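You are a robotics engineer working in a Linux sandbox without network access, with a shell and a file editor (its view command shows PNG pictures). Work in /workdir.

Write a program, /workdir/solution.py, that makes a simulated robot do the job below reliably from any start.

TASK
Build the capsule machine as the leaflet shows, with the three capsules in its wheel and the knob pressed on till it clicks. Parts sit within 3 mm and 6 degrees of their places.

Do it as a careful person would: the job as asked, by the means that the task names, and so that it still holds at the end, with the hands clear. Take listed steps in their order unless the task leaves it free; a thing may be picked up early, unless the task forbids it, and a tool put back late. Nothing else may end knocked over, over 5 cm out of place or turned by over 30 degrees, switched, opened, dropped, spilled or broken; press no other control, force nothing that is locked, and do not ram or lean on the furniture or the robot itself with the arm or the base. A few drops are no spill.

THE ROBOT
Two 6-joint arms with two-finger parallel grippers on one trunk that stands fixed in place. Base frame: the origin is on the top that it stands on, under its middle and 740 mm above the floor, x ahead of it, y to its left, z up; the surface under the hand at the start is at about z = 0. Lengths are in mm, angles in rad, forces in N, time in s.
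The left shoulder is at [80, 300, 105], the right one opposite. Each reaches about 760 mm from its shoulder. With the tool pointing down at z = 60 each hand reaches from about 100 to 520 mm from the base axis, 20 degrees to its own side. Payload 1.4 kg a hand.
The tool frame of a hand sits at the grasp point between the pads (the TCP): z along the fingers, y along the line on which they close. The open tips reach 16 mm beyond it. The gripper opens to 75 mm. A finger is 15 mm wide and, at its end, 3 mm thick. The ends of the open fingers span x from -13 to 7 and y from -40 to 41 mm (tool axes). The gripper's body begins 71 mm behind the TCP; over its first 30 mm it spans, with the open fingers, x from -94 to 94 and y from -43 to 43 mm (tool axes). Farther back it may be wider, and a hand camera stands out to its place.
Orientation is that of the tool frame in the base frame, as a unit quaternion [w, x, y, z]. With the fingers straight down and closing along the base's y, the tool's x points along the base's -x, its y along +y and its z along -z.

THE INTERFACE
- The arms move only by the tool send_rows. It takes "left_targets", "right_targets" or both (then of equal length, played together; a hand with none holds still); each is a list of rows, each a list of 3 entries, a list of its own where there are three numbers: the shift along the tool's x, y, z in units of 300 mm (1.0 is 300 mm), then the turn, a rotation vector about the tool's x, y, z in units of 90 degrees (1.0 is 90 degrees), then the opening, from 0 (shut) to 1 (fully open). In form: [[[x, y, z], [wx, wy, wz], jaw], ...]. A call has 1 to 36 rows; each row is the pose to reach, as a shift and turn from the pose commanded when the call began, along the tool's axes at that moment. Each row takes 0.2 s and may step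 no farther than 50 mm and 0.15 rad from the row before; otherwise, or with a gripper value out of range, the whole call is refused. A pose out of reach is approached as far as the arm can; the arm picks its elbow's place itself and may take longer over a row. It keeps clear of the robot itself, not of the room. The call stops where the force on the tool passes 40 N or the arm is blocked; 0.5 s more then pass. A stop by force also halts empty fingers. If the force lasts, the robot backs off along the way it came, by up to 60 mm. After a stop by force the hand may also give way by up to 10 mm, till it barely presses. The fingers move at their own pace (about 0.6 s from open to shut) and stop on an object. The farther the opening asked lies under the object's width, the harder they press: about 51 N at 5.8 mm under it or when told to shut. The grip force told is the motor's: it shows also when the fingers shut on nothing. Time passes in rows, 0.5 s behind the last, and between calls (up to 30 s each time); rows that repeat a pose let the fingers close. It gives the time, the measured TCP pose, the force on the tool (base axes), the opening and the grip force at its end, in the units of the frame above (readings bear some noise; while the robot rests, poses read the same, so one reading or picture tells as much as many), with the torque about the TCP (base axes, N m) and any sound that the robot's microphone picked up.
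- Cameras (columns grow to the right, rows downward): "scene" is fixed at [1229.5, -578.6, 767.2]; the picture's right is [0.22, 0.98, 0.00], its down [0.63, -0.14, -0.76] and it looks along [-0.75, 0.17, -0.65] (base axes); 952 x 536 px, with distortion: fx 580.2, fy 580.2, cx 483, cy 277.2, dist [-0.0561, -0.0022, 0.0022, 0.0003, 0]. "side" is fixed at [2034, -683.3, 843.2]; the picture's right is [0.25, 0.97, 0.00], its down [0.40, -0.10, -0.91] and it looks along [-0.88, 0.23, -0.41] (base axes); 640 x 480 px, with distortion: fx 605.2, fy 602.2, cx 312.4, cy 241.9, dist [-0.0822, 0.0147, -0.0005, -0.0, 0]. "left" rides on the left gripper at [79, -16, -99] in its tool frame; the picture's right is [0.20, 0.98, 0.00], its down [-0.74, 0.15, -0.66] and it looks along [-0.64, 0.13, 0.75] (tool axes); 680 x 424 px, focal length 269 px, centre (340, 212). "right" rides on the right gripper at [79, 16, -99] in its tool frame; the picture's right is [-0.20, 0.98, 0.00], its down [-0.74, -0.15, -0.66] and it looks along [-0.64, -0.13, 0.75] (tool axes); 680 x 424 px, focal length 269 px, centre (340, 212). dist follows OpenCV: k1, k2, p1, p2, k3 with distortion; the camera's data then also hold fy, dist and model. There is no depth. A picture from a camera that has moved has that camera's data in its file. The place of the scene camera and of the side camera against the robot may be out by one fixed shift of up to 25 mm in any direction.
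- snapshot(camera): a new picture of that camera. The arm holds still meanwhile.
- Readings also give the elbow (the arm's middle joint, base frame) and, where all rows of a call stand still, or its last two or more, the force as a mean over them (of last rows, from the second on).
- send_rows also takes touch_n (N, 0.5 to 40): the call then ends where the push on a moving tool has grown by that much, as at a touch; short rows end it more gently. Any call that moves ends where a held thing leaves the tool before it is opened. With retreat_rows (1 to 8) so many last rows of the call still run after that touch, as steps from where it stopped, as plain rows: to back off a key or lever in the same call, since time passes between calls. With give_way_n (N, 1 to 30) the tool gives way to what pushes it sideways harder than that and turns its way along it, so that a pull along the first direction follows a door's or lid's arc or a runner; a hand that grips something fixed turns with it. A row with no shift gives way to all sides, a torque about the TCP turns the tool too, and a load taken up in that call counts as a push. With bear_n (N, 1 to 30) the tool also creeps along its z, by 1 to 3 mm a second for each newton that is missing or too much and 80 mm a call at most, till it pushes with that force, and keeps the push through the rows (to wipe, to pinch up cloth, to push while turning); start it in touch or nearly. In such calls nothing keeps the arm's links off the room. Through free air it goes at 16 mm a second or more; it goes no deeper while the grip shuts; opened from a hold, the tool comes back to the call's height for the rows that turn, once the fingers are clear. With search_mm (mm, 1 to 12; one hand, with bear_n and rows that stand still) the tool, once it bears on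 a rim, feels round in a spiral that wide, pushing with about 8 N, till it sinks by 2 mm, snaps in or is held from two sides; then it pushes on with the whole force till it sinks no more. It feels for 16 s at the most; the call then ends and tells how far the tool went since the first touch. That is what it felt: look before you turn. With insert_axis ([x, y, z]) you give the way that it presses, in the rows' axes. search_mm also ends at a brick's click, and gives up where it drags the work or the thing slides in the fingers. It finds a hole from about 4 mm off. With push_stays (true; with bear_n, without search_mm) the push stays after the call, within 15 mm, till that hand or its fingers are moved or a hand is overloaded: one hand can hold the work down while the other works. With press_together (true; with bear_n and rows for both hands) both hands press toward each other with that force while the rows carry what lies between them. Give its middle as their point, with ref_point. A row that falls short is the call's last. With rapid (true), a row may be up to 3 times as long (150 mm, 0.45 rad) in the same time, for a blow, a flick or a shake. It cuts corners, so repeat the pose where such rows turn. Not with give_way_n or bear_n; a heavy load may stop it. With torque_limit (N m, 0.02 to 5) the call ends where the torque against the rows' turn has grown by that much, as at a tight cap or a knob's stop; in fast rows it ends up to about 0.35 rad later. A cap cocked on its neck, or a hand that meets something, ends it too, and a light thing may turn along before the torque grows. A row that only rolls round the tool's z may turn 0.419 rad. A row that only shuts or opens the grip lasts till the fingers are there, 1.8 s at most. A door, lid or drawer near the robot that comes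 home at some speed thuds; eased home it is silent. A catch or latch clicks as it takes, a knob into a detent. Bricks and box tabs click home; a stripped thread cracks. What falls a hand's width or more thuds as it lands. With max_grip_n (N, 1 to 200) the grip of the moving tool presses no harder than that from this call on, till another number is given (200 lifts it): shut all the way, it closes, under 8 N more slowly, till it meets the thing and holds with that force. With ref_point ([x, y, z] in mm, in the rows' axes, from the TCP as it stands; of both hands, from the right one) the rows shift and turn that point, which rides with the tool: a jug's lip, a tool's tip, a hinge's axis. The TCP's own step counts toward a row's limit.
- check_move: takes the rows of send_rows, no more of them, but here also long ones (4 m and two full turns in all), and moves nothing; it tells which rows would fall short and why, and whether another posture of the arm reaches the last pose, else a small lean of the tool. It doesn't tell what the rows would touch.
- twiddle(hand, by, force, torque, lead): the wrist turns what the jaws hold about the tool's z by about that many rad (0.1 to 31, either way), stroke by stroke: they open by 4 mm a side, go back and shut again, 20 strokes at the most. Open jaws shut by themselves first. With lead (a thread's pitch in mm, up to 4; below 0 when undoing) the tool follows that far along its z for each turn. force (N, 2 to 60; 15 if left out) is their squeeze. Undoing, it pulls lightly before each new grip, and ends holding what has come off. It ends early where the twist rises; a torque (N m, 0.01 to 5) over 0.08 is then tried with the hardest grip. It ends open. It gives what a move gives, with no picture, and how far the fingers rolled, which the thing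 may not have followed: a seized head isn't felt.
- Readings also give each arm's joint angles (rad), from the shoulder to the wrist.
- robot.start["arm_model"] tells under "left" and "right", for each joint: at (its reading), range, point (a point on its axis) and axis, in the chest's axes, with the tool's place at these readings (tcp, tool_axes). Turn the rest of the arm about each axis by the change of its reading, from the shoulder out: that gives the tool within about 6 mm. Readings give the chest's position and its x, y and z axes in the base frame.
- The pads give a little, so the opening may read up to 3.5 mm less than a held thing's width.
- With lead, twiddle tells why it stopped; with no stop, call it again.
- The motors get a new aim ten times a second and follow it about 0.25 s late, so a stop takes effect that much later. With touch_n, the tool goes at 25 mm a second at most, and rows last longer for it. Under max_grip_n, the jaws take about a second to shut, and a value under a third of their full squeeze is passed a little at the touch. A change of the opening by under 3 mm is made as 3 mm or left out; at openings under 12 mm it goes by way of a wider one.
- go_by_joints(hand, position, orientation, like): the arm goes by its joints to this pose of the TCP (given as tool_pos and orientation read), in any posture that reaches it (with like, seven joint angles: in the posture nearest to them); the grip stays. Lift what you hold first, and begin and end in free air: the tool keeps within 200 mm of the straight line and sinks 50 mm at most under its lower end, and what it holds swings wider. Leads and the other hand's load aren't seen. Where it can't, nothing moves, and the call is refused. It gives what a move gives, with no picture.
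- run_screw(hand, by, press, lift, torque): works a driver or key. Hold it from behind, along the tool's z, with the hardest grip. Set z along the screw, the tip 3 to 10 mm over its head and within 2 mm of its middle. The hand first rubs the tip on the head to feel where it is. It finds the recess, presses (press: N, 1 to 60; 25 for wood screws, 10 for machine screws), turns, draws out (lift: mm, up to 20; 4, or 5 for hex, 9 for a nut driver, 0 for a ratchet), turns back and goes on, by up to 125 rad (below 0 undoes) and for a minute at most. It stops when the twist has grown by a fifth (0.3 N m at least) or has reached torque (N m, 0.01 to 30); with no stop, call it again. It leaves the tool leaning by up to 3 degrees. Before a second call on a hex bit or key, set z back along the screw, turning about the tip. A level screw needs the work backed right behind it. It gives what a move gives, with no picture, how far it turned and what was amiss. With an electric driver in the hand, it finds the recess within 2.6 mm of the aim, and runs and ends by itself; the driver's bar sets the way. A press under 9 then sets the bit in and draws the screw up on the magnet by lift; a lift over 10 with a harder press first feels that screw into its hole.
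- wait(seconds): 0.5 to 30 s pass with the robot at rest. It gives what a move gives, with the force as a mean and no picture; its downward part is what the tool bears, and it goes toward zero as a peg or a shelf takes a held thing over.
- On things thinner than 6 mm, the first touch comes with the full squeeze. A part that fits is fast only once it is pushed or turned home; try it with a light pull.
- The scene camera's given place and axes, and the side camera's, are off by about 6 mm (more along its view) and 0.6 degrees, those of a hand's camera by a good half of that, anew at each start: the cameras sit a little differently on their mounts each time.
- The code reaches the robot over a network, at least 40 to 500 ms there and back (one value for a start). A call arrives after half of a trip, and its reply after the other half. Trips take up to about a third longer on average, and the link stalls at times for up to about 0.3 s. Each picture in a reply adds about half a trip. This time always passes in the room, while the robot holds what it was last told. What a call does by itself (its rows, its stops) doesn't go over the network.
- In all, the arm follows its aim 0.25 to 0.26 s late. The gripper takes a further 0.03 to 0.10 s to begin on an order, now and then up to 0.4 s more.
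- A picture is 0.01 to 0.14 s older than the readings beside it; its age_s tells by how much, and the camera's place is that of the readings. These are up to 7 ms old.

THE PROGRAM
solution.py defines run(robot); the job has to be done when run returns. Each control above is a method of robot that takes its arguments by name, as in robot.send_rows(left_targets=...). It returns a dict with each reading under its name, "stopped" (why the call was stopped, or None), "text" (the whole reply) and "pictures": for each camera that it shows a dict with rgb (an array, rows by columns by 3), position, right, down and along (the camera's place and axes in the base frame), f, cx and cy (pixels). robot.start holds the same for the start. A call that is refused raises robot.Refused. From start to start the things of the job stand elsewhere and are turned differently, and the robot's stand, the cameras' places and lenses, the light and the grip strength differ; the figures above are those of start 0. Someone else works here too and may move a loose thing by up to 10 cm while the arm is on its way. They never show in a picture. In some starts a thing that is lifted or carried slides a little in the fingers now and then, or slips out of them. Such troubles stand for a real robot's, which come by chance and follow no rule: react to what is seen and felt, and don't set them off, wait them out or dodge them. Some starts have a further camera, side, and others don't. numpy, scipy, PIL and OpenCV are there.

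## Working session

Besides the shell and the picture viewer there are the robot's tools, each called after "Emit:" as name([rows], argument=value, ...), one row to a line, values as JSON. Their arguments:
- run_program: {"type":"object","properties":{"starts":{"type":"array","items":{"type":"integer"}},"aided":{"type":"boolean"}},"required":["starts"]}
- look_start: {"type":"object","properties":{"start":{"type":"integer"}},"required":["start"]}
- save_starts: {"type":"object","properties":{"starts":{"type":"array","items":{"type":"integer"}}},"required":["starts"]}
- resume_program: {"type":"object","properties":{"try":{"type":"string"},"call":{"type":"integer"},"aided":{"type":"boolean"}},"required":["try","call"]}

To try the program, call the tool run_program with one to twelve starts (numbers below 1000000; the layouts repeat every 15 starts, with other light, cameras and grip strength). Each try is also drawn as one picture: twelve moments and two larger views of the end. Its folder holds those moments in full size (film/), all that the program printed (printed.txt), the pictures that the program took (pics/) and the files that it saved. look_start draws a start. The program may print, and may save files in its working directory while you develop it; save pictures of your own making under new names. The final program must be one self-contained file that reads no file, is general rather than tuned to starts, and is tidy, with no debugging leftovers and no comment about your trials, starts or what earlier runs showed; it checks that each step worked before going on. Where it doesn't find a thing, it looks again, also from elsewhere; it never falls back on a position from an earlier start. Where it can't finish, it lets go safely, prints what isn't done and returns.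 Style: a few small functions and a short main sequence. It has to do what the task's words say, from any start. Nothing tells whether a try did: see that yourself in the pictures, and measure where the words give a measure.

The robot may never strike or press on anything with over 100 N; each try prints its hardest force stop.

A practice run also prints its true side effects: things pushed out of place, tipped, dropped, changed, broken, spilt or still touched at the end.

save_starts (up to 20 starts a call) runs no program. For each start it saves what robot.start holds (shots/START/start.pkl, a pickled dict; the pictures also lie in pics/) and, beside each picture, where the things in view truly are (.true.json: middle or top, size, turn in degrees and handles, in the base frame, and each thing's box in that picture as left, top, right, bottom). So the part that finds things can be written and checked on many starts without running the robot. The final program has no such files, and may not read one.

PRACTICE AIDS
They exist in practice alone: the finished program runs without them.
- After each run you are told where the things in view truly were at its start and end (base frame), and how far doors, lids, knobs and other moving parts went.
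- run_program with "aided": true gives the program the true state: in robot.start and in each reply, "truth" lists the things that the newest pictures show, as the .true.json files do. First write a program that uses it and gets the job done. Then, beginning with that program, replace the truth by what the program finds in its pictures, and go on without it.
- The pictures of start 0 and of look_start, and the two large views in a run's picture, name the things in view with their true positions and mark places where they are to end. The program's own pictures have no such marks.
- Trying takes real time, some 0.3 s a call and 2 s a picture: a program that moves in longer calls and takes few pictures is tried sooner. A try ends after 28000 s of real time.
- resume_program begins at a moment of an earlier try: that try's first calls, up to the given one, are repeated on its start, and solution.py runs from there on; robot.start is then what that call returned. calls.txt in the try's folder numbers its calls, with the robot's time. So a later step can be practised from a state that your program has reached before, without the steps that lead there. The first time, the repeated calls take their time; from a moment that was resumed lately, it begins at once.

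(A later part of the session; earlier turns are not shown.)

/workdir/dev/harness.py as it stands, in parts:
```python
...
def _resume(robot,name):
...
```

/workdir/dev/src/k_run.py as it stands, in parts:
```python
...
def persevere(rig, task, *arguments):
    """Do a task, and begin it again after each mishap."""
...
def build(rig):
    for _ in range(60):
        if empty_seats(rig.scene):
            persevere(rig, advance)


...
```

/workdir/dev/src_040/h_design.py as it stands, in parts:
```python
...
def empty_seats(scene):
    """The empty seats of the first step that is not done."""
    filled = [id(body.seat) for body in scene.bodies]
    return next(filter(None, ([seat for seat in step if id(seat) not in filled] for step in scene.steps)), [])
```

```bash
cd /workdir && cat dev/src/f_scene.py; cat dev/build.sh dev/U.sh dev/G.sh; ls runs/045_start222 | head -30; ls runs/045_start222/*.pkl | grep /c
```

```text
# ---------------------------------------------------------------- the things on the table

TABLE, TABLE_HALF, WALL = about(Z, -44.5 * DEG, (295, -334, 0)), np.array([660, 365]), -330
COUNTS = dict(mast=1, housing=1, deck=1, wheel=1, lid=1, leaflet=1, ramp=1, knob=1, cup=1, capsule=3, rack=1, post=4, pane=4)
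PERIOD = dict(lid=90, wheel=90, post=90, pane=180, knob=0, capsule=0)
LOOK_ALIKES = {kind: about(Z, yaws) for kind, yaws in dict(
    housing=QUARTERS, deck=QUARTERS, cup=QUARTERS, ramp=QUARTERS[::2], post=QUARTERS[:3] / 3, wheel=QUARTERS / 4).items()}
LOOK_ALIKES['rack'] = pose(mesh([0], [0, -50, 50], [0]))
LYING = dict(post=about(X, np.pi / 2, 11 * Z) @ up(-42), pane=about(X, np.pi / 2, 24 * Z) @ up(-41.5))
GOOD = 0.5


def look_alikes(kind, T):
    """T and the other poses in which a thing looks nearly the same."""
    if T[2, 2] < 0.5:
        return T @ about(Y, QUARTERS[::2], 42 * Z) @ up(-42)
    return T @ LOOK_ALIKES.get(kind, up([0]))


def inside_table(points):
    """How far points lie inside the table's edges."""
    return (TABLE_HALF - np.abs(carry(inv(TABLE), points)[..., :2])).min(-1)


def table_grid(step, margin=0):
    half = TABLE_HALF - margin
    spots = carry(TABLE, mesh(np.arange(-half[0], half[0], step), np.arange(-half[1], half[1], step), [0]))
    return spots[(spots[:, 0] > -170) & (norm(spots - [60, -300, 0], axis=1) < 900)]


def probes(group, colour, step):
    """Points of a group of shapes that show a colour."""
    pieces = [(solid, rim, T) for shape, T in group for solid, rim in zip(shape.solids, shape.rims)
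              if solid.colour == colour]
    sizes = np.cumsum([np.sort(solid.half)[1:].prod() for solid, _, _ in pieces])
    inside = []
    for k in RANDOM.permutation(np.searchsorted(sizes, np.linspace(0, sizes[-1], 62)[1:-1])):
        solid, rim, T = pieces[k]
        point = rim[RANDOM.integers(len(rim)), :3]
        inset = step * (0.4 if len(solid.hulls) > 1 else RANDOM.uniform(0.1, 2))
        inside.append(carry(T, point + (solid.middle - point) * min(1, inset / norm(solid.middle - point)))[0])
    return np.array(inside)


class Scene:
    """All things, both arms and the latest views."""

    def __init__(self, start):
        self.belief = belief = Belief()
        self.arms = {hand: Arm(belief, hand) for hand in ('right', 'left')}
        self.bodies = [Body(belief, kind) for kind, count in COUNTS.items() for _ in range(count)]
        self.housing, self.rack = self.all('housing')[0], self.all('rack')[0]
        self.table, self.steps = Frame(belief), leaflet_steps(self.housing)
        self.all('mast')[0].rest(pose(), 8, 0)
        for pane, y in zip(self.all('pane'), SLOTS):
            pane.put(self.rack, pose((0, y, 10)), spread([0.8, 0.4, 0.1], [1, 0.1, 0.3]))
            pane.found = True
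        self.cameras = dict(scene=Frame(belief, None, camera_pose(start['pictures']['scene']), spread(14, 0.6)))
        for hand, arm in self.arms.items():
            arm.read(start)
            mount = inv(tool_reading(start, hand)) @ camera_pose(start['pictures'][hand])
            arm.eye.put(arm.tool, mount, spread(3, 0.35))
            self.cameras[hand] = arm.eye
        self.levels = {camera: [] for camera in self.cameras}
        self.views, self.spare, self.foreseen = [], [Frame(belief) for _ in range(8)], []

    def all(self, kind):
        return [b for b in self.bodies if b.kind == kind]

    def known(self):
        return [b for b in self.bodies if b.known]

    def obstacles(self, *skip):
        """Shapes and poses of the things, with the parts of the foreseen steps in their seats."""
        built = {seat.kind for seat in self.foreseen}
        return ([(b.shape, b.world) for b in self.known() if b not in skip and b.kind not in built]
                + [(SHAPES[seat.kind], seat.frame.world @ seat.place) for seat in self.foreseen])

    def other(self, arm):
        return self.arms['left' if arm.hand == 'right' else 'right']

    def doubt(self, arm):
        """How far a hand may be from where it is thought to be among the things."""
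        return 1.5 * np.sqrt(np.trace(self.belief.doubt(self.housing, arm.tool)[:3, :3]))

    def unseen_height(self):
        """How high things may stand that have not been found yet."""
        return max([b.shape.height for b in self.bodies if not b.known], default=0)

    def can_wait(self, body):
        """A fallen pane is left till the others are in, since it may lean on them."""
        return body.kind == 'pane' and any(pane.found and pane.parent and not pane.seat for pane in self.all('pane'))

    def group(self, body):
        return [body] + [b for b in self.bodies if b.found and b.parent is body]

    def new_view(self, camera, picture):
        frame = self.spare.pop() if self.spare else self.views.pop(0).frame
        frame.put(self.cameras[camera], np.eye(4), np.zeros(6))
        frame.attach(None)
        self.views.append(View(camera, picture, frame, self.arms.values()))
        self.views[-1].balance([(b.shape, b.seen_from(frame)) for b in self.known()], self.levels[camera])
        return self.views[-1]

    def match(self, view, body, shift=np.zeros(6), slip=np.eye(4)):
        group = self.group(body)
        others = view.hands + [(b.shape, b.seen_from(view.frame)) for b in self.known() if b not in group]
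        return Match(view, [(b.shape, b.seen_from(body)) for b in group], others, body.seen_from(view.frame) @ slip,
                     self.belief.doubt(view.frame, body) + np.diag(shift ** 2))

    def play(self, body):
        """How far a thing may have shifted unnoticed."""
        if body.kind == 'pane':
            lean = 6 if any(pane.fallen for pane in self.all('pane')) else 1
            guided = {self.rack: spread([1, 0, 0], [lean, 0, 0]), self.housing: spread([0, 0, 5], 0)}
            return guided.get(body.parent, spread([5, 0, 5], [0, 6, 0]))
        return body.free * spread(5, 6) if body.parent else body.leeway(body.local, 8, 6)

    def slips(self, view, body):
        """The ways, plain to see in a view, in which a held thing may have slid or swung between the pads."""
        if not any(arm.held is body and (view.camera == hand or body.kind == 'pane') for hand, arm in self.arms.items()):
            return []
        pad = inv(body.local) @ up(PINCHES[body.kind].pad)
        swings = pad @ about(Y, np.radians([18, -18, 36, -36, 54, -54])) @ inv(pad)
        return [*up([-14, -28, -42, 14]), *(swings if body.kind != 'capsule' else [])]

    def rematch(self, view, body, first):
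        """A clearly better match than the first, if the thing is taken to have shifted or slipped."""
        shift, better = self.play(body), []
        for k, slip in enumerate([np.eye(4), *self.slips(view, body)]):
            match = self.match(view, body, shift, slip)
            if match.count > 0.6 * first.count:
                worth, toll = match.score - 0.5 * np.count_nonzero(shift) / match.count, 9 * (k > 0) / match.count
                if worth > max(first.score + 0.06 + toll, 0.6):
                    better.append((worth - toll, match, slip))
        if not better:
            return first
        _, match, slip = max(better, key=lambda option: option[0])
        body.turn(slip)
        body.loosen(shift)
        return match

    def fit(self, view, body):
        """Refine a thing's pose from a view; tell whether it is there, or None if the view cannot tell."""
        if body.parent is self.rack:
            self.fit(view, self.rack)
        match = self.match(view, body)
        if match.doubtful:
            match = self.rematch(view, body, match)
        if match.quality > GOOD:
            self.belief.observe(view.frame, body, match.pose, match.information, match.pull)
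        faint = body.kind in ('post', 'pane') and 0.4 < match.quality <= GOOD
        return None if match.count < 20 or faint else bool(match.quality > GOOD)

    def fit_fingers(self, view, arm):
        first, second = arm.fingers
        group = [(first.shape, np.eye(4)), (second.shape, second.seen_from(first))]
        palm = [(SHAPES['palm'], arm.tool.seen_from(view.frame))]
        match = Match(view, group, palm, first.seen_from(arm.eye), self.belief.doubt(arm.eye, first))
        if match.quality > 0.3:
            self.belief.observe(arm.eye, first, match.pose, match.information, match.pull)
        view.hands = [(shape, first.seen_from(arm.eye) @ T) for shape, T in group] + palm + [
            entry for entry in view.hands if norm(entry[1][:3, 3]) > 160]

    def prominence(self, view, body):
        """About how many pixels across a thing shows."""
        corners = carry(body.seen_from(view.frame), body.shape.edges[::len(body.shape.edges) // 30, :3])
        return view.shows(corners).mean() ** 2 * body.shape.radius * view.focal[0] / norm(corners, axis=1).mean()

    def settle_view(self, view, skip=(), count=2):
        """Pin a view down by the largest things in it; an onlooker that disagrees is itself in error."""
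        marks = [b for b in self.known() if b.parent is None and b.shape.colour in HUES and b not in skip]
        marks.sort(key=lambda b: -self.prominence(view, b))
        onlooker = view.camera in self.arms and self.other(self.arms[view.camera]).held
        if onlooker and marks and (strict := self.match(view, marks[0])).doubtful:
            before = self.belief.cov.copy()
            view.frame.loosen(spread(4, 2.5))
            if self.match(view, marks[0]).score < max(strict.score + 0.04, 0.6):
                self.belief.cov = before
        for body in marks[:count + 2]:
            if count and self.prominence(view, body) > 8 and self.fit(view, body):
                count -= 1

    def rivals(self, body):
        """The things whose places are ruled out for a body; a fallen one may lie on the low ones."""
        return [b for b in self.known() if not body.fallen or b.shape.height > 30 or b.shape.colour == body.shape.colour]

    def evidence(self, view, body, colour):
        """+1 where a view shows the colour, -1 where it does not, 0 where something known is in the way."""
        image = (2 * (grooved_metal(view.tone) if colour == 'ivory' else likeness(view.tone, colour)) - 1).astype(np.float32)
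        things = [(b.shape, b.seen_from(view.frame)) for b in self.rivals(body) if b.kind not in ('pane', 'rack')]
        image[view.covered(things) > 0] = 0
        if colour not in HUES and body.kind != 'leaflet':
            T, pixels = inv(TABLE) @ view.frame.world, mesh(*map(np.arange, view.size[::-1]))[:, ::-1]
            rays = np.c_[(pixels - view.centre) / view.focal, np.ones(len(pixels))] @ T[:3, :3].T
            hits = T[:2, 3] + rays[:, :2] * T[2, 3] / np.maximum(-rays[:, 2:], 1e-3)
            image *= (np.abs(hits) < TABLE_HALF - 10).all(1).reshape(image.shape)
        return cv2.GaussianBlur(image, (0, 0), 1)

    def candidates(self, body, views, stance):
        """The likeliest poses of a thing anywhere on the table."""
        colour = 'glass' if body is self.rack else body.shape.colour
        width = body.shape.bounds.half[0]
        step = np.clip(width / 6, 5, 24)
        inside = probes([(b.shape, stance @ b.seen_from(body)) for b in self.group(body)], colour, step)
        yaws = np.arange(0, PERIOD.get(body.kind, 360) or 1, np.clip(1200 / width, 10, 90)) * DEG
        if stance[2, 2] < 0.5:
            yaws = np.arange(0, 180, 15) * DEG
        elif body.kind == 'post':
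            inside[:, 2] = 84
        around = lathe([(1.6 * width + 8, inside[:, 2].mean())], sides=12)
        images = [self.evidence(view, body, colour) for view in views]
        if body.kind in ('leaflet', 'post'):
            images = [cv2.morphologyEx(image, cv2.MORPH_CLOSE, np.ones((int(6 + width / 9),) * 2)) for image in images]

        def seen(points):
            for view, image in zip(views, images):
                local = carry(inv(view.frame.world), points)
                yield sample(image, view.project(local)) * view.shows(local), unit(local)

        def cost(places, count=60):
            poses, votes = about(Z, places[:, 2], places * [1, 1, 0]), []
            rings = seen(carry(poses, around)) if width < 30 else [(np.zeros((1, 1)), None)] * len(views)
            for (shown, rays), (ring, _) in zip(seen(carry(poses, inside[:count])), rings):
                rays = rays - rays.mean(1, keepdims=True)
                size = norm(np.cross(rays[:, 1:], rays[:, :-1]), axis=2).mean(1) ** 0.25
                votes.append(size * (np.maximum(shown.mean(1), -0.4) - 2 * np.maximum((ring > 0).mean(1) - 0.35, 0)))
            return 0.7 * np.max(votes, 0) - np.sum(votes, 0)

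        spots, taken = table_grid(step), [(b.shape, b.world) for b in self.rivals(body)]
        spots = spots[gaps(spots + 5 * Z, 0.7 * body.shape.bounds.half[:2].min(), taken) > 0]
        spots = spots[np.max([e.max(1) for e, _ in seen(spots[:, None] + inside[:4 if width < 30 else 16])], 0) > 0]
        places = (spots[:, None] + np.outer(yaws, Z)).reshape(-1, 3)
        if len(places):
            costs = np.concatenate([cost(part, 20) for part in np.array_split(places, 1 + len(places) // 3000)])
            places = places[np.argsort(costs)[:1500]]
        for _ in range(5):
            if len(places):
                best = evolve(cost, places, [step, step, 0.2], 8, 64)
                places = places[norm(places[:, :2] - best[:2], axis=1) > min(width + 8, 40)]
                if cost(best[None])[0] < 0:
                    yield about(Z, best[2], best * [1, 1, 0]) @ stance

    def best_match(self, view, body, poses, sigma):
        matches = []
        for T in poses:
            body.put(None, T, sigma)
            matches.append(self.match(view, body))
        enough = np.clip(self.prominence(view, body), 20, min(body.shape.radius, 80))
        return max([m for m in matches if m.count >= enough and m.score > GOOD], key=lambda m: m.score, default=None)

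    def accept(self, body, match, shift=40, turn=20):
        """Take a thing to stand on the table where a match has found it."""
        body.rest(match.view.frame.world @ match.pose, shift, turn)
        self.belief.observe(match.view.frame, body, match.pose, match.information, match.pull)

    def find(self, body, views):
        """Search the whole table for a thing."""
        body.found = False
        reach = np.clip(body.shape.bounds.half[0] / 10, 4, 15)
        stances = [np.eye(4)] * (body.kind != 'pane') + ([LYING[body.kind]] if body.fallen and body.kind in LYING else [])
        for T in (T for stance in stances for T in self.candidates(body, views, stance)):
            sigma = np.maximum(body.leeway(T, reach, 8), body.free * spread(1.5, 0.4))
            body.put(None, T, sigma)
            ranked = sorted(views, key=lambda v: -self.prominence(v, body))[:3]
            alikes = look_alikes(body.kind, T)
            matches = [m for m in (self.best_match(view, body, alikes, sigma) for view in ranked) if m]
            if sum(m.score - 0.45 for m in matches) > (0.3 if body.kind == 'post' else 0.19):
                best = max(matches, key=lambda m: m.score + 0.1 * np.log(self.prominence(m.view, body) + 1))
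                self.accept(body, best)
                for match in matches:
                    if match is not best:
                        self.fit(match.view, body)
                return True
        return False

    def review(self, view, body):
        """Fit a thing on the table afresh in a close view, in case it has shifted or was mistaken."""
        last, sigma = body.world, body.leeway(body.world, 5, 8)
        same = self.best_match(view, body, [last], sigma * (np.r_[1, 1, 1, 1, 1, 0.3] if body.kind == 'wheel' else 1))
        other = self.best_match(view, body, look_alikes(body.kind, last)[1:], sigma)
        match = other if other and (not same or other.score > same.score + 0.01 + 4 / other.count) else same
        body.rest(last, 3, 3)
        if match:
            self.accept(body, match, 10, 6)
        return bool(match) or body.kind == 'post' and self.fit(view, body)

    def follow_up(self, view, body):
        """Make sure that a loose thing is where it was, else look for it in this view."""
        if self.fit(view, body) is False:
            last = body.world
            if not self.find(body, [view]):
                body.rest(last, 3, 3)


def tool_reading(reply, hand):
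    return pose(reply[hand + '_tool_pos'],
                Rotation.from_quat(np.roll(reply[hand + '_orientation'], -1)).as_rotvec())
cd /workdir; cat dev/src/*.py > solution.py; [ "$1" = final ] || cat dev/harness.py >> solution.py; python -c "import ast;ast.parse(open('/workdir/solution.py').read())"; wc -l solution.py
for r in "$@"; do python - $r <<'P'
import sys,re,collections
D=collections.OrderedDict()
for l in open(sys.argv[1]+'/log.txt'):
    m=re.match(r'\[ *(\d+).*?\] +(?:TROUBLE (.*)|said.*?(\w+) hand out of reach.*?would (meet [^;]*))',l)
    if m:
        t=re.sub(r' F\[.*|: .*|\bthe |\bis |\bhas ','',m[2]) if m[2] else m[3]+' '+m[4]
        D.setdefault(t,[]).append(m[1])
    if 'Error' in l: D.setdefault(l.strip()[:90],[]).append('')
print(sys.argv[1].split('start')[1]+':',*['%s %s%s;'%(k,' '.join(v[:6]),'+'*len(v[6:])) for k,v in D.items()])
P
done
#!/bin/bash
awk -v a=$2 -v b=$3 '{v=substr($0,2,3)+0} v>=a && v<=b' /workdir/runs/$1/log.txt | grep -v "fingers\|True q0.[6-9]${4:+\|$4}" | sed -E 's/ t *[0-9]+ cpu *[0-9]+//; s/  +/ /g; s/\[ /[/g; s/(miss \[[^]]*\]) \[[^]]*\]/\1/; s/\.([] ])/\1/g; s/-?0\.0( |$)/0\1/g; s/ open.*//; s/^\[([0-9]+) c *([0-9]+)\]/\1/; s/ fit v[0-9]+//; s/ \| (m[0-9]+|0 0 0 0 0 0) *$//' | cut -c1-120
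c717.pkl
c769.pkl
c851.pkl
calls.txt
film
film.png
log.txt
pics
plays.txt
printed.txt
solution.py
v225.pkl
v226.pkl
v227.pkl
v228.pkl
v229.pkl
v230.pkl
v231.pkl
v232.pkl
v233.pkl
v234.pkl
v235.pkl
v236.pkl
v237.pkl
v238.pkl
v239.pkl
v240.pkl
v241.pkl
v242.pkl
v243.pkl
runs/045_start222/c717.pkl
runs/045_start222/c769.pkl
runs/045_start222/c851.pkl
```

```bash
cd /workdir && cat > dev/R.sh <<'E'
#!/bin/bash
cd /workdir
cat > dev/hooks.py <<P
def dev_run(robot):
    rig=_resume(robot,'$1')
    try:
        for _ in range(${2:-20}):
            if empty_seats(rig.scene) and empty_seats(rig.scene)[0].kind=='pane': persevere(rig,advance)
    except Trouble as t: print('Stopped',t)
    for arm in rig.scene.arms.values(): persevere(rig,let_go,arm)
P
bash dev/build.sh
E
bash dev/R.sh 045_start222/c851; tail -3 runs/045_start222/calls.txt; sed -n 849,853p runs/045_start222/calls.txt | cut -c1-150
```

```text
2325 solution.py
862 1311.2 s send_rows
863 1315.6 s send_rows
864 1315.8 s snapshot
849 1276.4 s send_rows
850 1280.1 s send_rows
851 1281.8 s send_rows
852 1281.9 s snapshot
853 1286.9 s send_rows
```

Emit:
resume_program(try="045_start222", call=851)

```text
start 222: the program ran to its end; ended at 3134 s after 720 calls; force stops 0; side effects: pane holder tipped; picture: runs/047_start222/film.png
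truly, at the start (base frame, mm): machine housing middle [323.0, -308.0, 54.0], turned 129.0 degrees; capsule ramp middle [220.0, 100.0, 20.0], turned -164.0 degrees; catch cup middle [398.0, -154.0, 14.0], turned 37.0 degrees; deck plate middle [417.0, -496.0, 14.0], turned 130.0 degrees; dosing wheel middle [546.0, -610.0, 59.0], turned 43.0 degrees; prize capsule middle [656.0, -478.0, 15.0], turned -143.0 degrees; prize capsule middle [713.0, -536.0, 15.0], turned -133.0 degrees; prize capsule middle [684.0, -616.0, 15.0], turned -137.0 degrees; grooved post middle [293.0, -37.0, 47.0], turned 150.0 degrees; window pane middle [260.0, -95.0, 52.0], turned 135.0 degrees; grooved post middle [152.0, -33.0, 47.0], turned 151.0 degrees; window pane middle [225.0, -130.0, 52.0], turned 135.0 degrees; grooved post middle [55.0, -127.0, 47.0], turned 106.0 degrees; window pane middle [189.0, -165.0, 52.0], turned 135.0 degrees; grooved post middle [2.0, -102.0, 47.0], turned 104.0 degrees; window pane middle [153.0, -200.0, 52.0], turned 135.0 degrees
truly, at the end (base frame, mm): machine housing middle [274.0, -370.0, 54.0], turned 154.0 degrees; capsule ramp middle [281.0, -358.0, 30.0], turned 153.0 degrees; catch cup middle [308.0, -300.0, 20.0], turned 154.0 degrees; deck plate middle [260.0, -397.0, 86.0], turned 154.0 degrees; dosing wheel middle [260.0, -397.0, 139.0], turned 153.0 degrees; prize capsule middle [235.0, -424.0, 95.0], turned -95.0 degrees; prize capsule middle [227.0, -378.0, 95.0], turned -87.0 degrees; prize capsule middle [289.0, -405.0, 95.0], turned -120.0 degrees; grooved post middle [230.0, -306.0, 127.0], turned 154.0 degrees; window pane middle [231.0, -458.0, 122.0], turned -26.0 degrees; grooved post middle [170.0, -428.0, 127.0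], turned 64.0 degrees; window pane middle [200.0, -184.0, 2.0], turned -167.0 degrees; grooved post middle [292.0, -487.0, 127.0], turned 63.0 degrees; window pane middle [322.0, -426.0, 122.0], turned 64.0 degrees; grooved post middle [352.0, -366.0, 127.0], turned -25.0 degrees; window pane middle [291.0, -336.0, 122.0], turned 154.0 degrees
Trying again: the right arm is held up
Trying again: the right arm is held up
Trying again: the housing has moved
Trying again: the pane is not where it was
Trying again: the fallen pane cannot be taken up
Trying again: the fallen pane cannot be taken up
Trying again: the pane is not where it was
```

```bash
cd /workdir && grep -n "PLAN\|TROUBLE\|ADVANCE\|GRASP\|find\|RELEASE\|Error\|END" runs/047_start222/log.txt | sed -E 's/ t *[0-9]+ cpu *[0-9]+//' | cut -c1-150 | head -100
```

```text
1:[260 c851] ADVANCE pane
28:[265 c866] PLAN pane3 right merit 41 tilt 40 grip [-31.  -0.  88.] to housing 0.0 68.0 80.0 0.0 0.0 0.0
51:[269 c881] GRASP off -0.2 0.6 0.7 0.0 0.0 -0.0 -> -0.2 0.1 0.7 -0.1 0.0 0.3 open 3.2 60.2
57:[270 c888] TROUBLE the right arm is held up F[ 0. -3.  6.] dq[ 0.  -0.7 -1.5 -7.4  3.9 -2.3]
61:[270 c891] ADVANCE pane
67:[271 c892] find housing False 
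75:[272 c893] TROUBLE no place to look from for the right arm
80:[273 c896] TROUBLE the right arm is held up F[-0.  2. -8.] dq[ 0.6  0.5  1.7  6.2  1.6 -0.5]
84:[273 c899] ADVANCE pane
90:[274 c900] find housing False 
98:[275 c901] TROUBLE no place to look from for the right arm
109:[277 c908] TROUBLE no place to look from for the right arm
114:[278 c909] PLAN pane3 right merit 54 tilt 40 grip [-32.   0.  87.] to housing 0.0 68.0 80.0 0.0 0.0 0.0
122:[280 c912] TROUBLE the housing has moved
126:[280 c915] ADVANCE pane
132:[281 c916] find housing True 255.6 -401.7 0.0 0.0 0.0 154.2
139:[282 c917] TROUBLE no place to look from for the right arm
149:[284 c924] TROUBLE no place to look from for the right arm
153:[285 c925] PLAN pane3 right merit 54 tilt 40 grip [-32.   0.  87.] to housing 0.0 68.0 80.0 0.0 0.0 0.0
206:[293 c956]  RELEASE pane 0.0 0.0 0.0 0.0 0.0 -0.0 | m84 
211:[294 c957] ADVANCE pane
228:[297 c964] find pane2 True 228.3 -224.9 15.8 13.6 -121.1 -119.3
229:[297 c964] PLAN plan_scoop right merit 15 tilt 0 from [ 36. -10.  15.] to [57. 74. 24.]
230:[297 c964] PLAN plan_scoop left merit 25 tilt 20 from [ 36. -10.  15.] to [28. 74. 24.]
231:[297 c964] PLAN plan_slide right merit 15 tilt 89 from [ 36. -10.  15.] to [28. 74. 24.]
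232:[297 c964] PLAN plan_slide left merit -inf tilt 89 from [ 36. -10.  15.] to [28. 74. 24.]
253:[299 c977] ADVANCE pane
269:[302 c981] find pane2 False 
275:[303 c984] find pane2 True 208.1 -148.0 15.1 88.8 10.5 10.2
276:[303 c984] PLAN plan_scoop right merit 14 tilt 0 from [ 38. -14.  16.] to [57. 74. 24.]
277:[303 c984] PLAN plan_scoop left merit 25 tilt 20 from [ 38. -14.  16.] to [28. 74. 24.]
278:[303 c984] PLAN plan_slide right merit 16 tilt 89 from [ 38. -14.  16.] to [28. 74. 24.]
279:[303 c984] PLAN plan_slide left merit -inf tilt 89 from [ 38. -14.  16.] to [28. 74. 24.]
299:[305 c997] ADVANCE pane
315:[308 c1001] find pane2 True 235.4 -228.3 21.0 13.5 -121.3 -120.3
316:[308 c1001] PLAN plan_scoop right merit 19 tilt 0 from [44. -7. 21.] to [57. 74. 24.]
317:[308 c1001] PLAN plan_scoop left merit 26 tilt 20 from [44. -7. 21.] to [29. 74. 24.]
318:[308 c1001] PLAN plan_slide right merit 24 tilt 89 from [44. -7. 21.] to [29. 74. 24.]
319:[308 c1001] PLAN plan_slide left merit -inf tilt 89 from [44. -7. 21.] to [29. 74. 24.]
340:[310 c1014] ADVANCE pane
357:[313 c1019] find pane2 False 
363:[314 c1021] find pane2 False 
369:[315 c1023] find pane2 False 
375:[316 c1026] find pane2 True 153.3 -266.4 35.5 62.5 -95.7 -117.2
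376:[316 c1026] PLAN plan_scoop right merit 20 tilt 0 from [   7. -115.   37.] to [28. 74. 24.]
377:[316 c1026] PLAN plan_scoop left merit 31 tilt 40 from [   7. -115.   37.] to False
396:[319 c1037] TROUBLE the pane is not where it was
401:[319 c1043] ADVANCE pane
412:[321 c1045] TROUBLE no place to look from for the right arm
417:[322 c1046] find pane2 True 218.8 -148.0 21.4 89.0 10.3 10.7
418:[322 c1046] PLAN plan_scoop right merit 13 tilt 0 from [46. -6. 22.] to [57. 74. 24.]
419:[322 c1046] PLAN plan_scoop left merit 25 tilt 20 from [46. -6. 22.] to [28. 74. 24.]
420:[322 c1046] PLAN plan_slide right merit 25 tilt 89 from [46. -6. 22.] to [28. 74. 24.]
421:[322 c1046] PLAN plan_slide left merit -inf tilt 89 from [46. -6. 22.] to [28. 74. 24.]
441:[324 c1059] ADVANCE pane
457:[327 c1063] find pane2 False 
464:[328 c1068] find pane2 False 
471:[329 c1073] find pane2 False 
477:[330 c1076] find pane2 False 
483:[331 c1079] find pane2 False 
494:[333 c1085] find pane2 False 
499:[334 c1088] find pane2 False 
504:[335 c1090] find pane2 False 
509:[336 c1092] find pane2 False 
516:[337 c1097] find pane2 False 
522:[338 c1100] find pane2 False 
530:[340 c1105] find pane2 False 
531:[340 c1105] TROUBLE no place to look from for the right arm
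536:[341 c1106] find pane2 True 9.1 -306.7 12.4 71.7 54.7 48.4
537:[341 c1106] PLAN plan_scoop right merit -inf tilt 0 from [  14. -230.   15.] to False
538:[341 c1106] PLAN plan_scoop left merit 12 tilt 55 from [  14. -230.   15.] to [ 0. 74. 24.]
539:[341 c1106] PLAN plan_slide right merit -inf tilt 87 from [  14. -230.   15.] to [ 0. 74. 24.]
540:[341 c1106] PLAN plan_slide left merit -inf tilt 87 from [  14. -230.   15.] to [ 0. 74. 24.]
541:[341 c1106] TROUBLE the fallen pane cannot be taken up
546:[341 c1110] ADVANCE pane
557:[343 c1112] TROUBLE no place to look from for the right arm
561:[344 c1113] find pane2 False 
562:[344 c1113] TROUBLE no place to look from for the right arm
568:[345 c1114] find pane2 True 232.3 -229.3 18.8 14.4 -121.5 -118.8
569:[345 c1114] PLAN plan_scoop right merit 14 tilt 0 from [ 42. -11.  18.] to [57. 74. 24.]
570:[345 c1114] PLAN plan_scoop left merit 24 tilt 20 from [ 42. -11.  18.] to [29. 74. 24.]
571:[345 c1114] PLAN plan_slide right merit 21 tilt 89 from [ 42. -11.  18.] to [29. 74. 24.]
572:[345 c1114] PLAN plan_slide left merit -inf tilt 89 from [ 42. -11.  18.] to [29. 74. 24.]
597:[347 c1132] ADVANCE pane
613:[350 c1136] find pane2 True 217.9 -147.6 18.6 87.5 9.8 10.2
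614:[350 c1136] PLAN plan_scoop right merit 20 tilt 0 from [44. -8. 20.] to [57. 74. 24.]
615:[350 c1136] PLAN plan_scoop left merit 25 tilt 20 from [44. -8. 20.] to [29. 74. 24.]
616:[350 c1136] PLAN plan_slide right merit 23 tilt 88 from [44. -8. 20.] to [29. 74. 24.]
617:[350 c1136] PLAN plan_slide left merit -inf tilt 88 from [44. -8. 20.] to [29. 74. 24.]
639:[352 c1150] ADVANCE pane
655:[355 c1154] find pane2 True 236.8 -228.6 22.2 14.4 -123.1 -118.6
656:[355 c1154] PLAN plan_scoop right merit 20 tilt 0 from [45. -7. 21.] to [57. 74. 24.]
657:[355 c1154] PLAN plan_scoop left merit 25 tilt 20 from [45. -7. 21.] to [28. 74. 24.]
658:[355 c1154] PLAN plan_slide right merit 24 tilt 88 from [45. -7. 21.] to [28. 74. 24.]
659:[355 c1154] PLAN plan_slide left merit -inf tilt 88 from [45. -7. 21.] to [28. 74. 24.]
681:[357 c1168] ADVANCE pane
697:[360 c1172] find pane2 False 
703:[361 c1174] find pane2 False 
709:[362 c1176] find pane2 False 
715:[363 c1179] find pane2 False 
```

View /workdir/runs/047_start222/film.png

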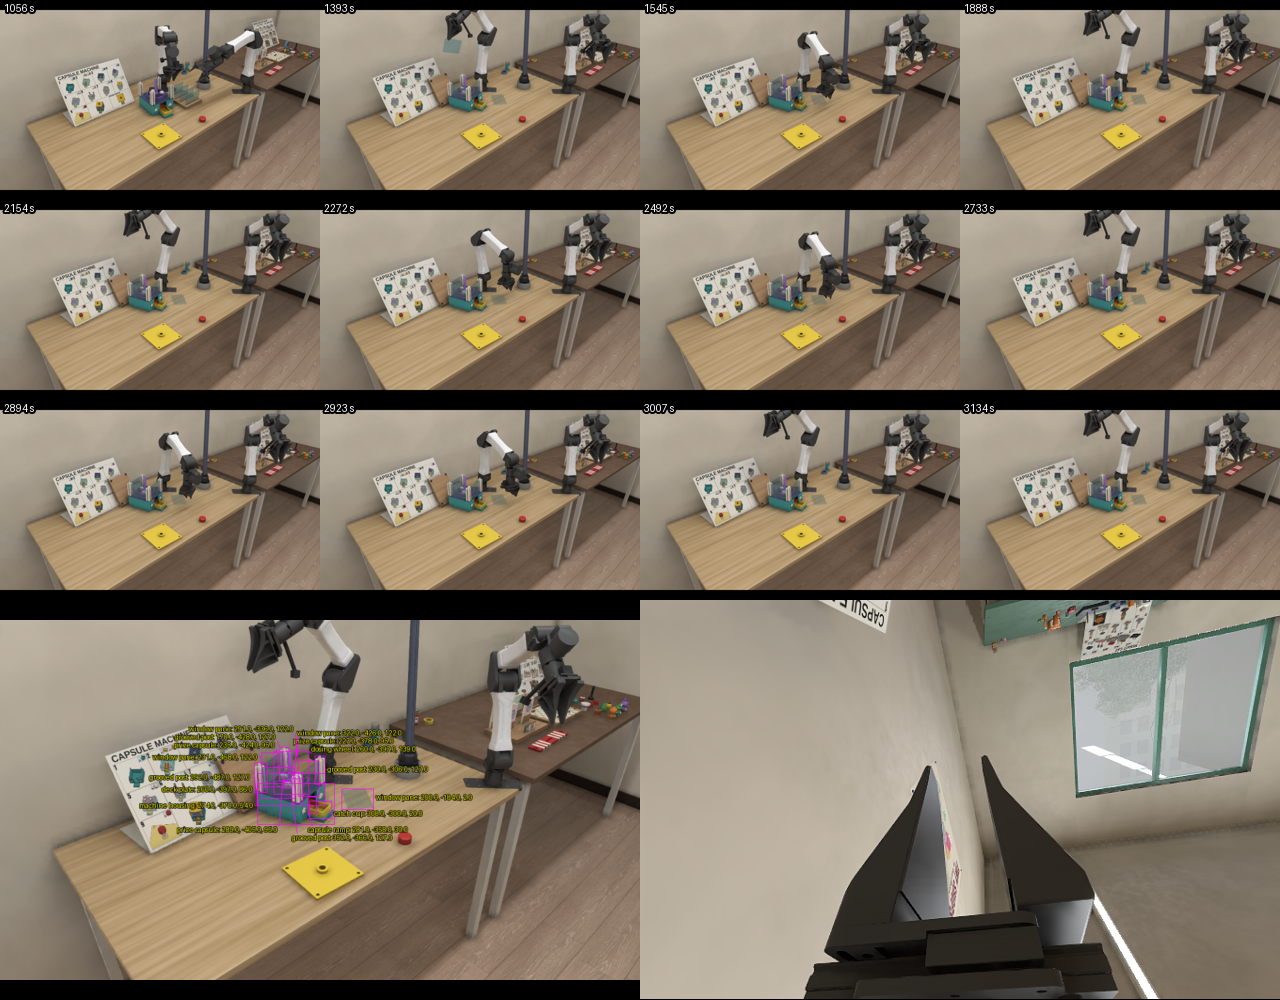

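```bash
cd /workdir && bash dev/G.sh 047_start222 264 273 | head -50; python dev/show.py 047_start222 3 0.7 266 269 270 271 272 273
```

```text
264 view left
264 knob None q0.00 n0 s0
264 move l 534 to [336 352 346] miss [0.8 -0.8 1.2] F [2 -0 2]
264 move r 454 to [165 -174 146] miss [0.4 0.2 -0.5] F [0 2 1]
265 view right
265 PLAN pane3 right merit 41 tilt 40 grip [-31 -0 88] to housing 0 68.0 80 0 0 0
265 move r 119 to [233 -77 122] miss [0.1 -1.6 -1.2] F [-1 0 0]
266 view right
266 rack True q0.56 n383 s0.3 | 1.8 -0.4 -0.1 -0.1 -0.3 -0.1
266 move r 19 to [239 -67 106] miss [0.7 -0.1 -2.5] F [-2 -2 -1]
266 move r 3 to [239 -67 106] miss [-0.3 -0.7 1.5] F [1 -0 -0]
267 view right
267 move r 3 to [239 -67 105] miss [0.9 1.3 0.4] F [0 -1 1]
268 view right
268 move r 8 to [239 -67 97] miss [1.4 -0.7 1.4] F [-1 0 0]
268 move r 2 to [239 -67 97] miss [-0.8 0.2 -0.6] F [-0 -0 2]
269 view right
269 GRASP off -0.2 0.6 0.7 0 0 0 -> -0.2 0.1 0.7 -0.1 0 0.3
269 move r 18 to [238 -67 115] miss [9.5 6.1 -6.5] F [-0 -0 -6]
270 view right
270 move r 14 to [248 -61 122] miss [7.7 4.9 -6.2] F [-0 -0 -6]
270 said ['heard: thud']
270 TROUBLE the right arm is held up F[0 -3 6] dq[0 -0.7 -1.5 -7.4 3.9 -2.3]
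270 move r 30 to [278 -417 336] miss [-7.1 0.9 -13.7] F [-2 -1 -7]
270 move l 30 to [337 352 377] miss [0.8 2.8 3.8] F [-0 -0 -3]
270 move l 35 to [336 352 346] miss [0.7 -0.4 0.8] F [2 -0 3]
270 ADVANCE pane
271 view scene
271 housing False q0.10 n194 s1.8
271 housing False q0.10 n194 s1.8
271 find housing False 
272 view scene
272 housing False q0.12 n206 s1.8
272 TROUBLE no place to look from for the right arm
273 view scene
273 housing False q0.13 n200 s1.7
273 TROUBLE the right arm is held up F[-0 2 -8] dq[0.6 0.5 1.7 6.2 1.6 -0.5]
273 move r 21 to [232 -486 437] miss [-4.3 5.1 -16.5] F [-1 -0 -8]
273 move l 30 to [336 352 376] miss [0.9 0.2 0.8] F [-0 -1 -3]
273 move l 31 to [336 352 346] miss [-0.6 0.5 -0.8] F [0 1 1]
273 ADVANCE pane
```

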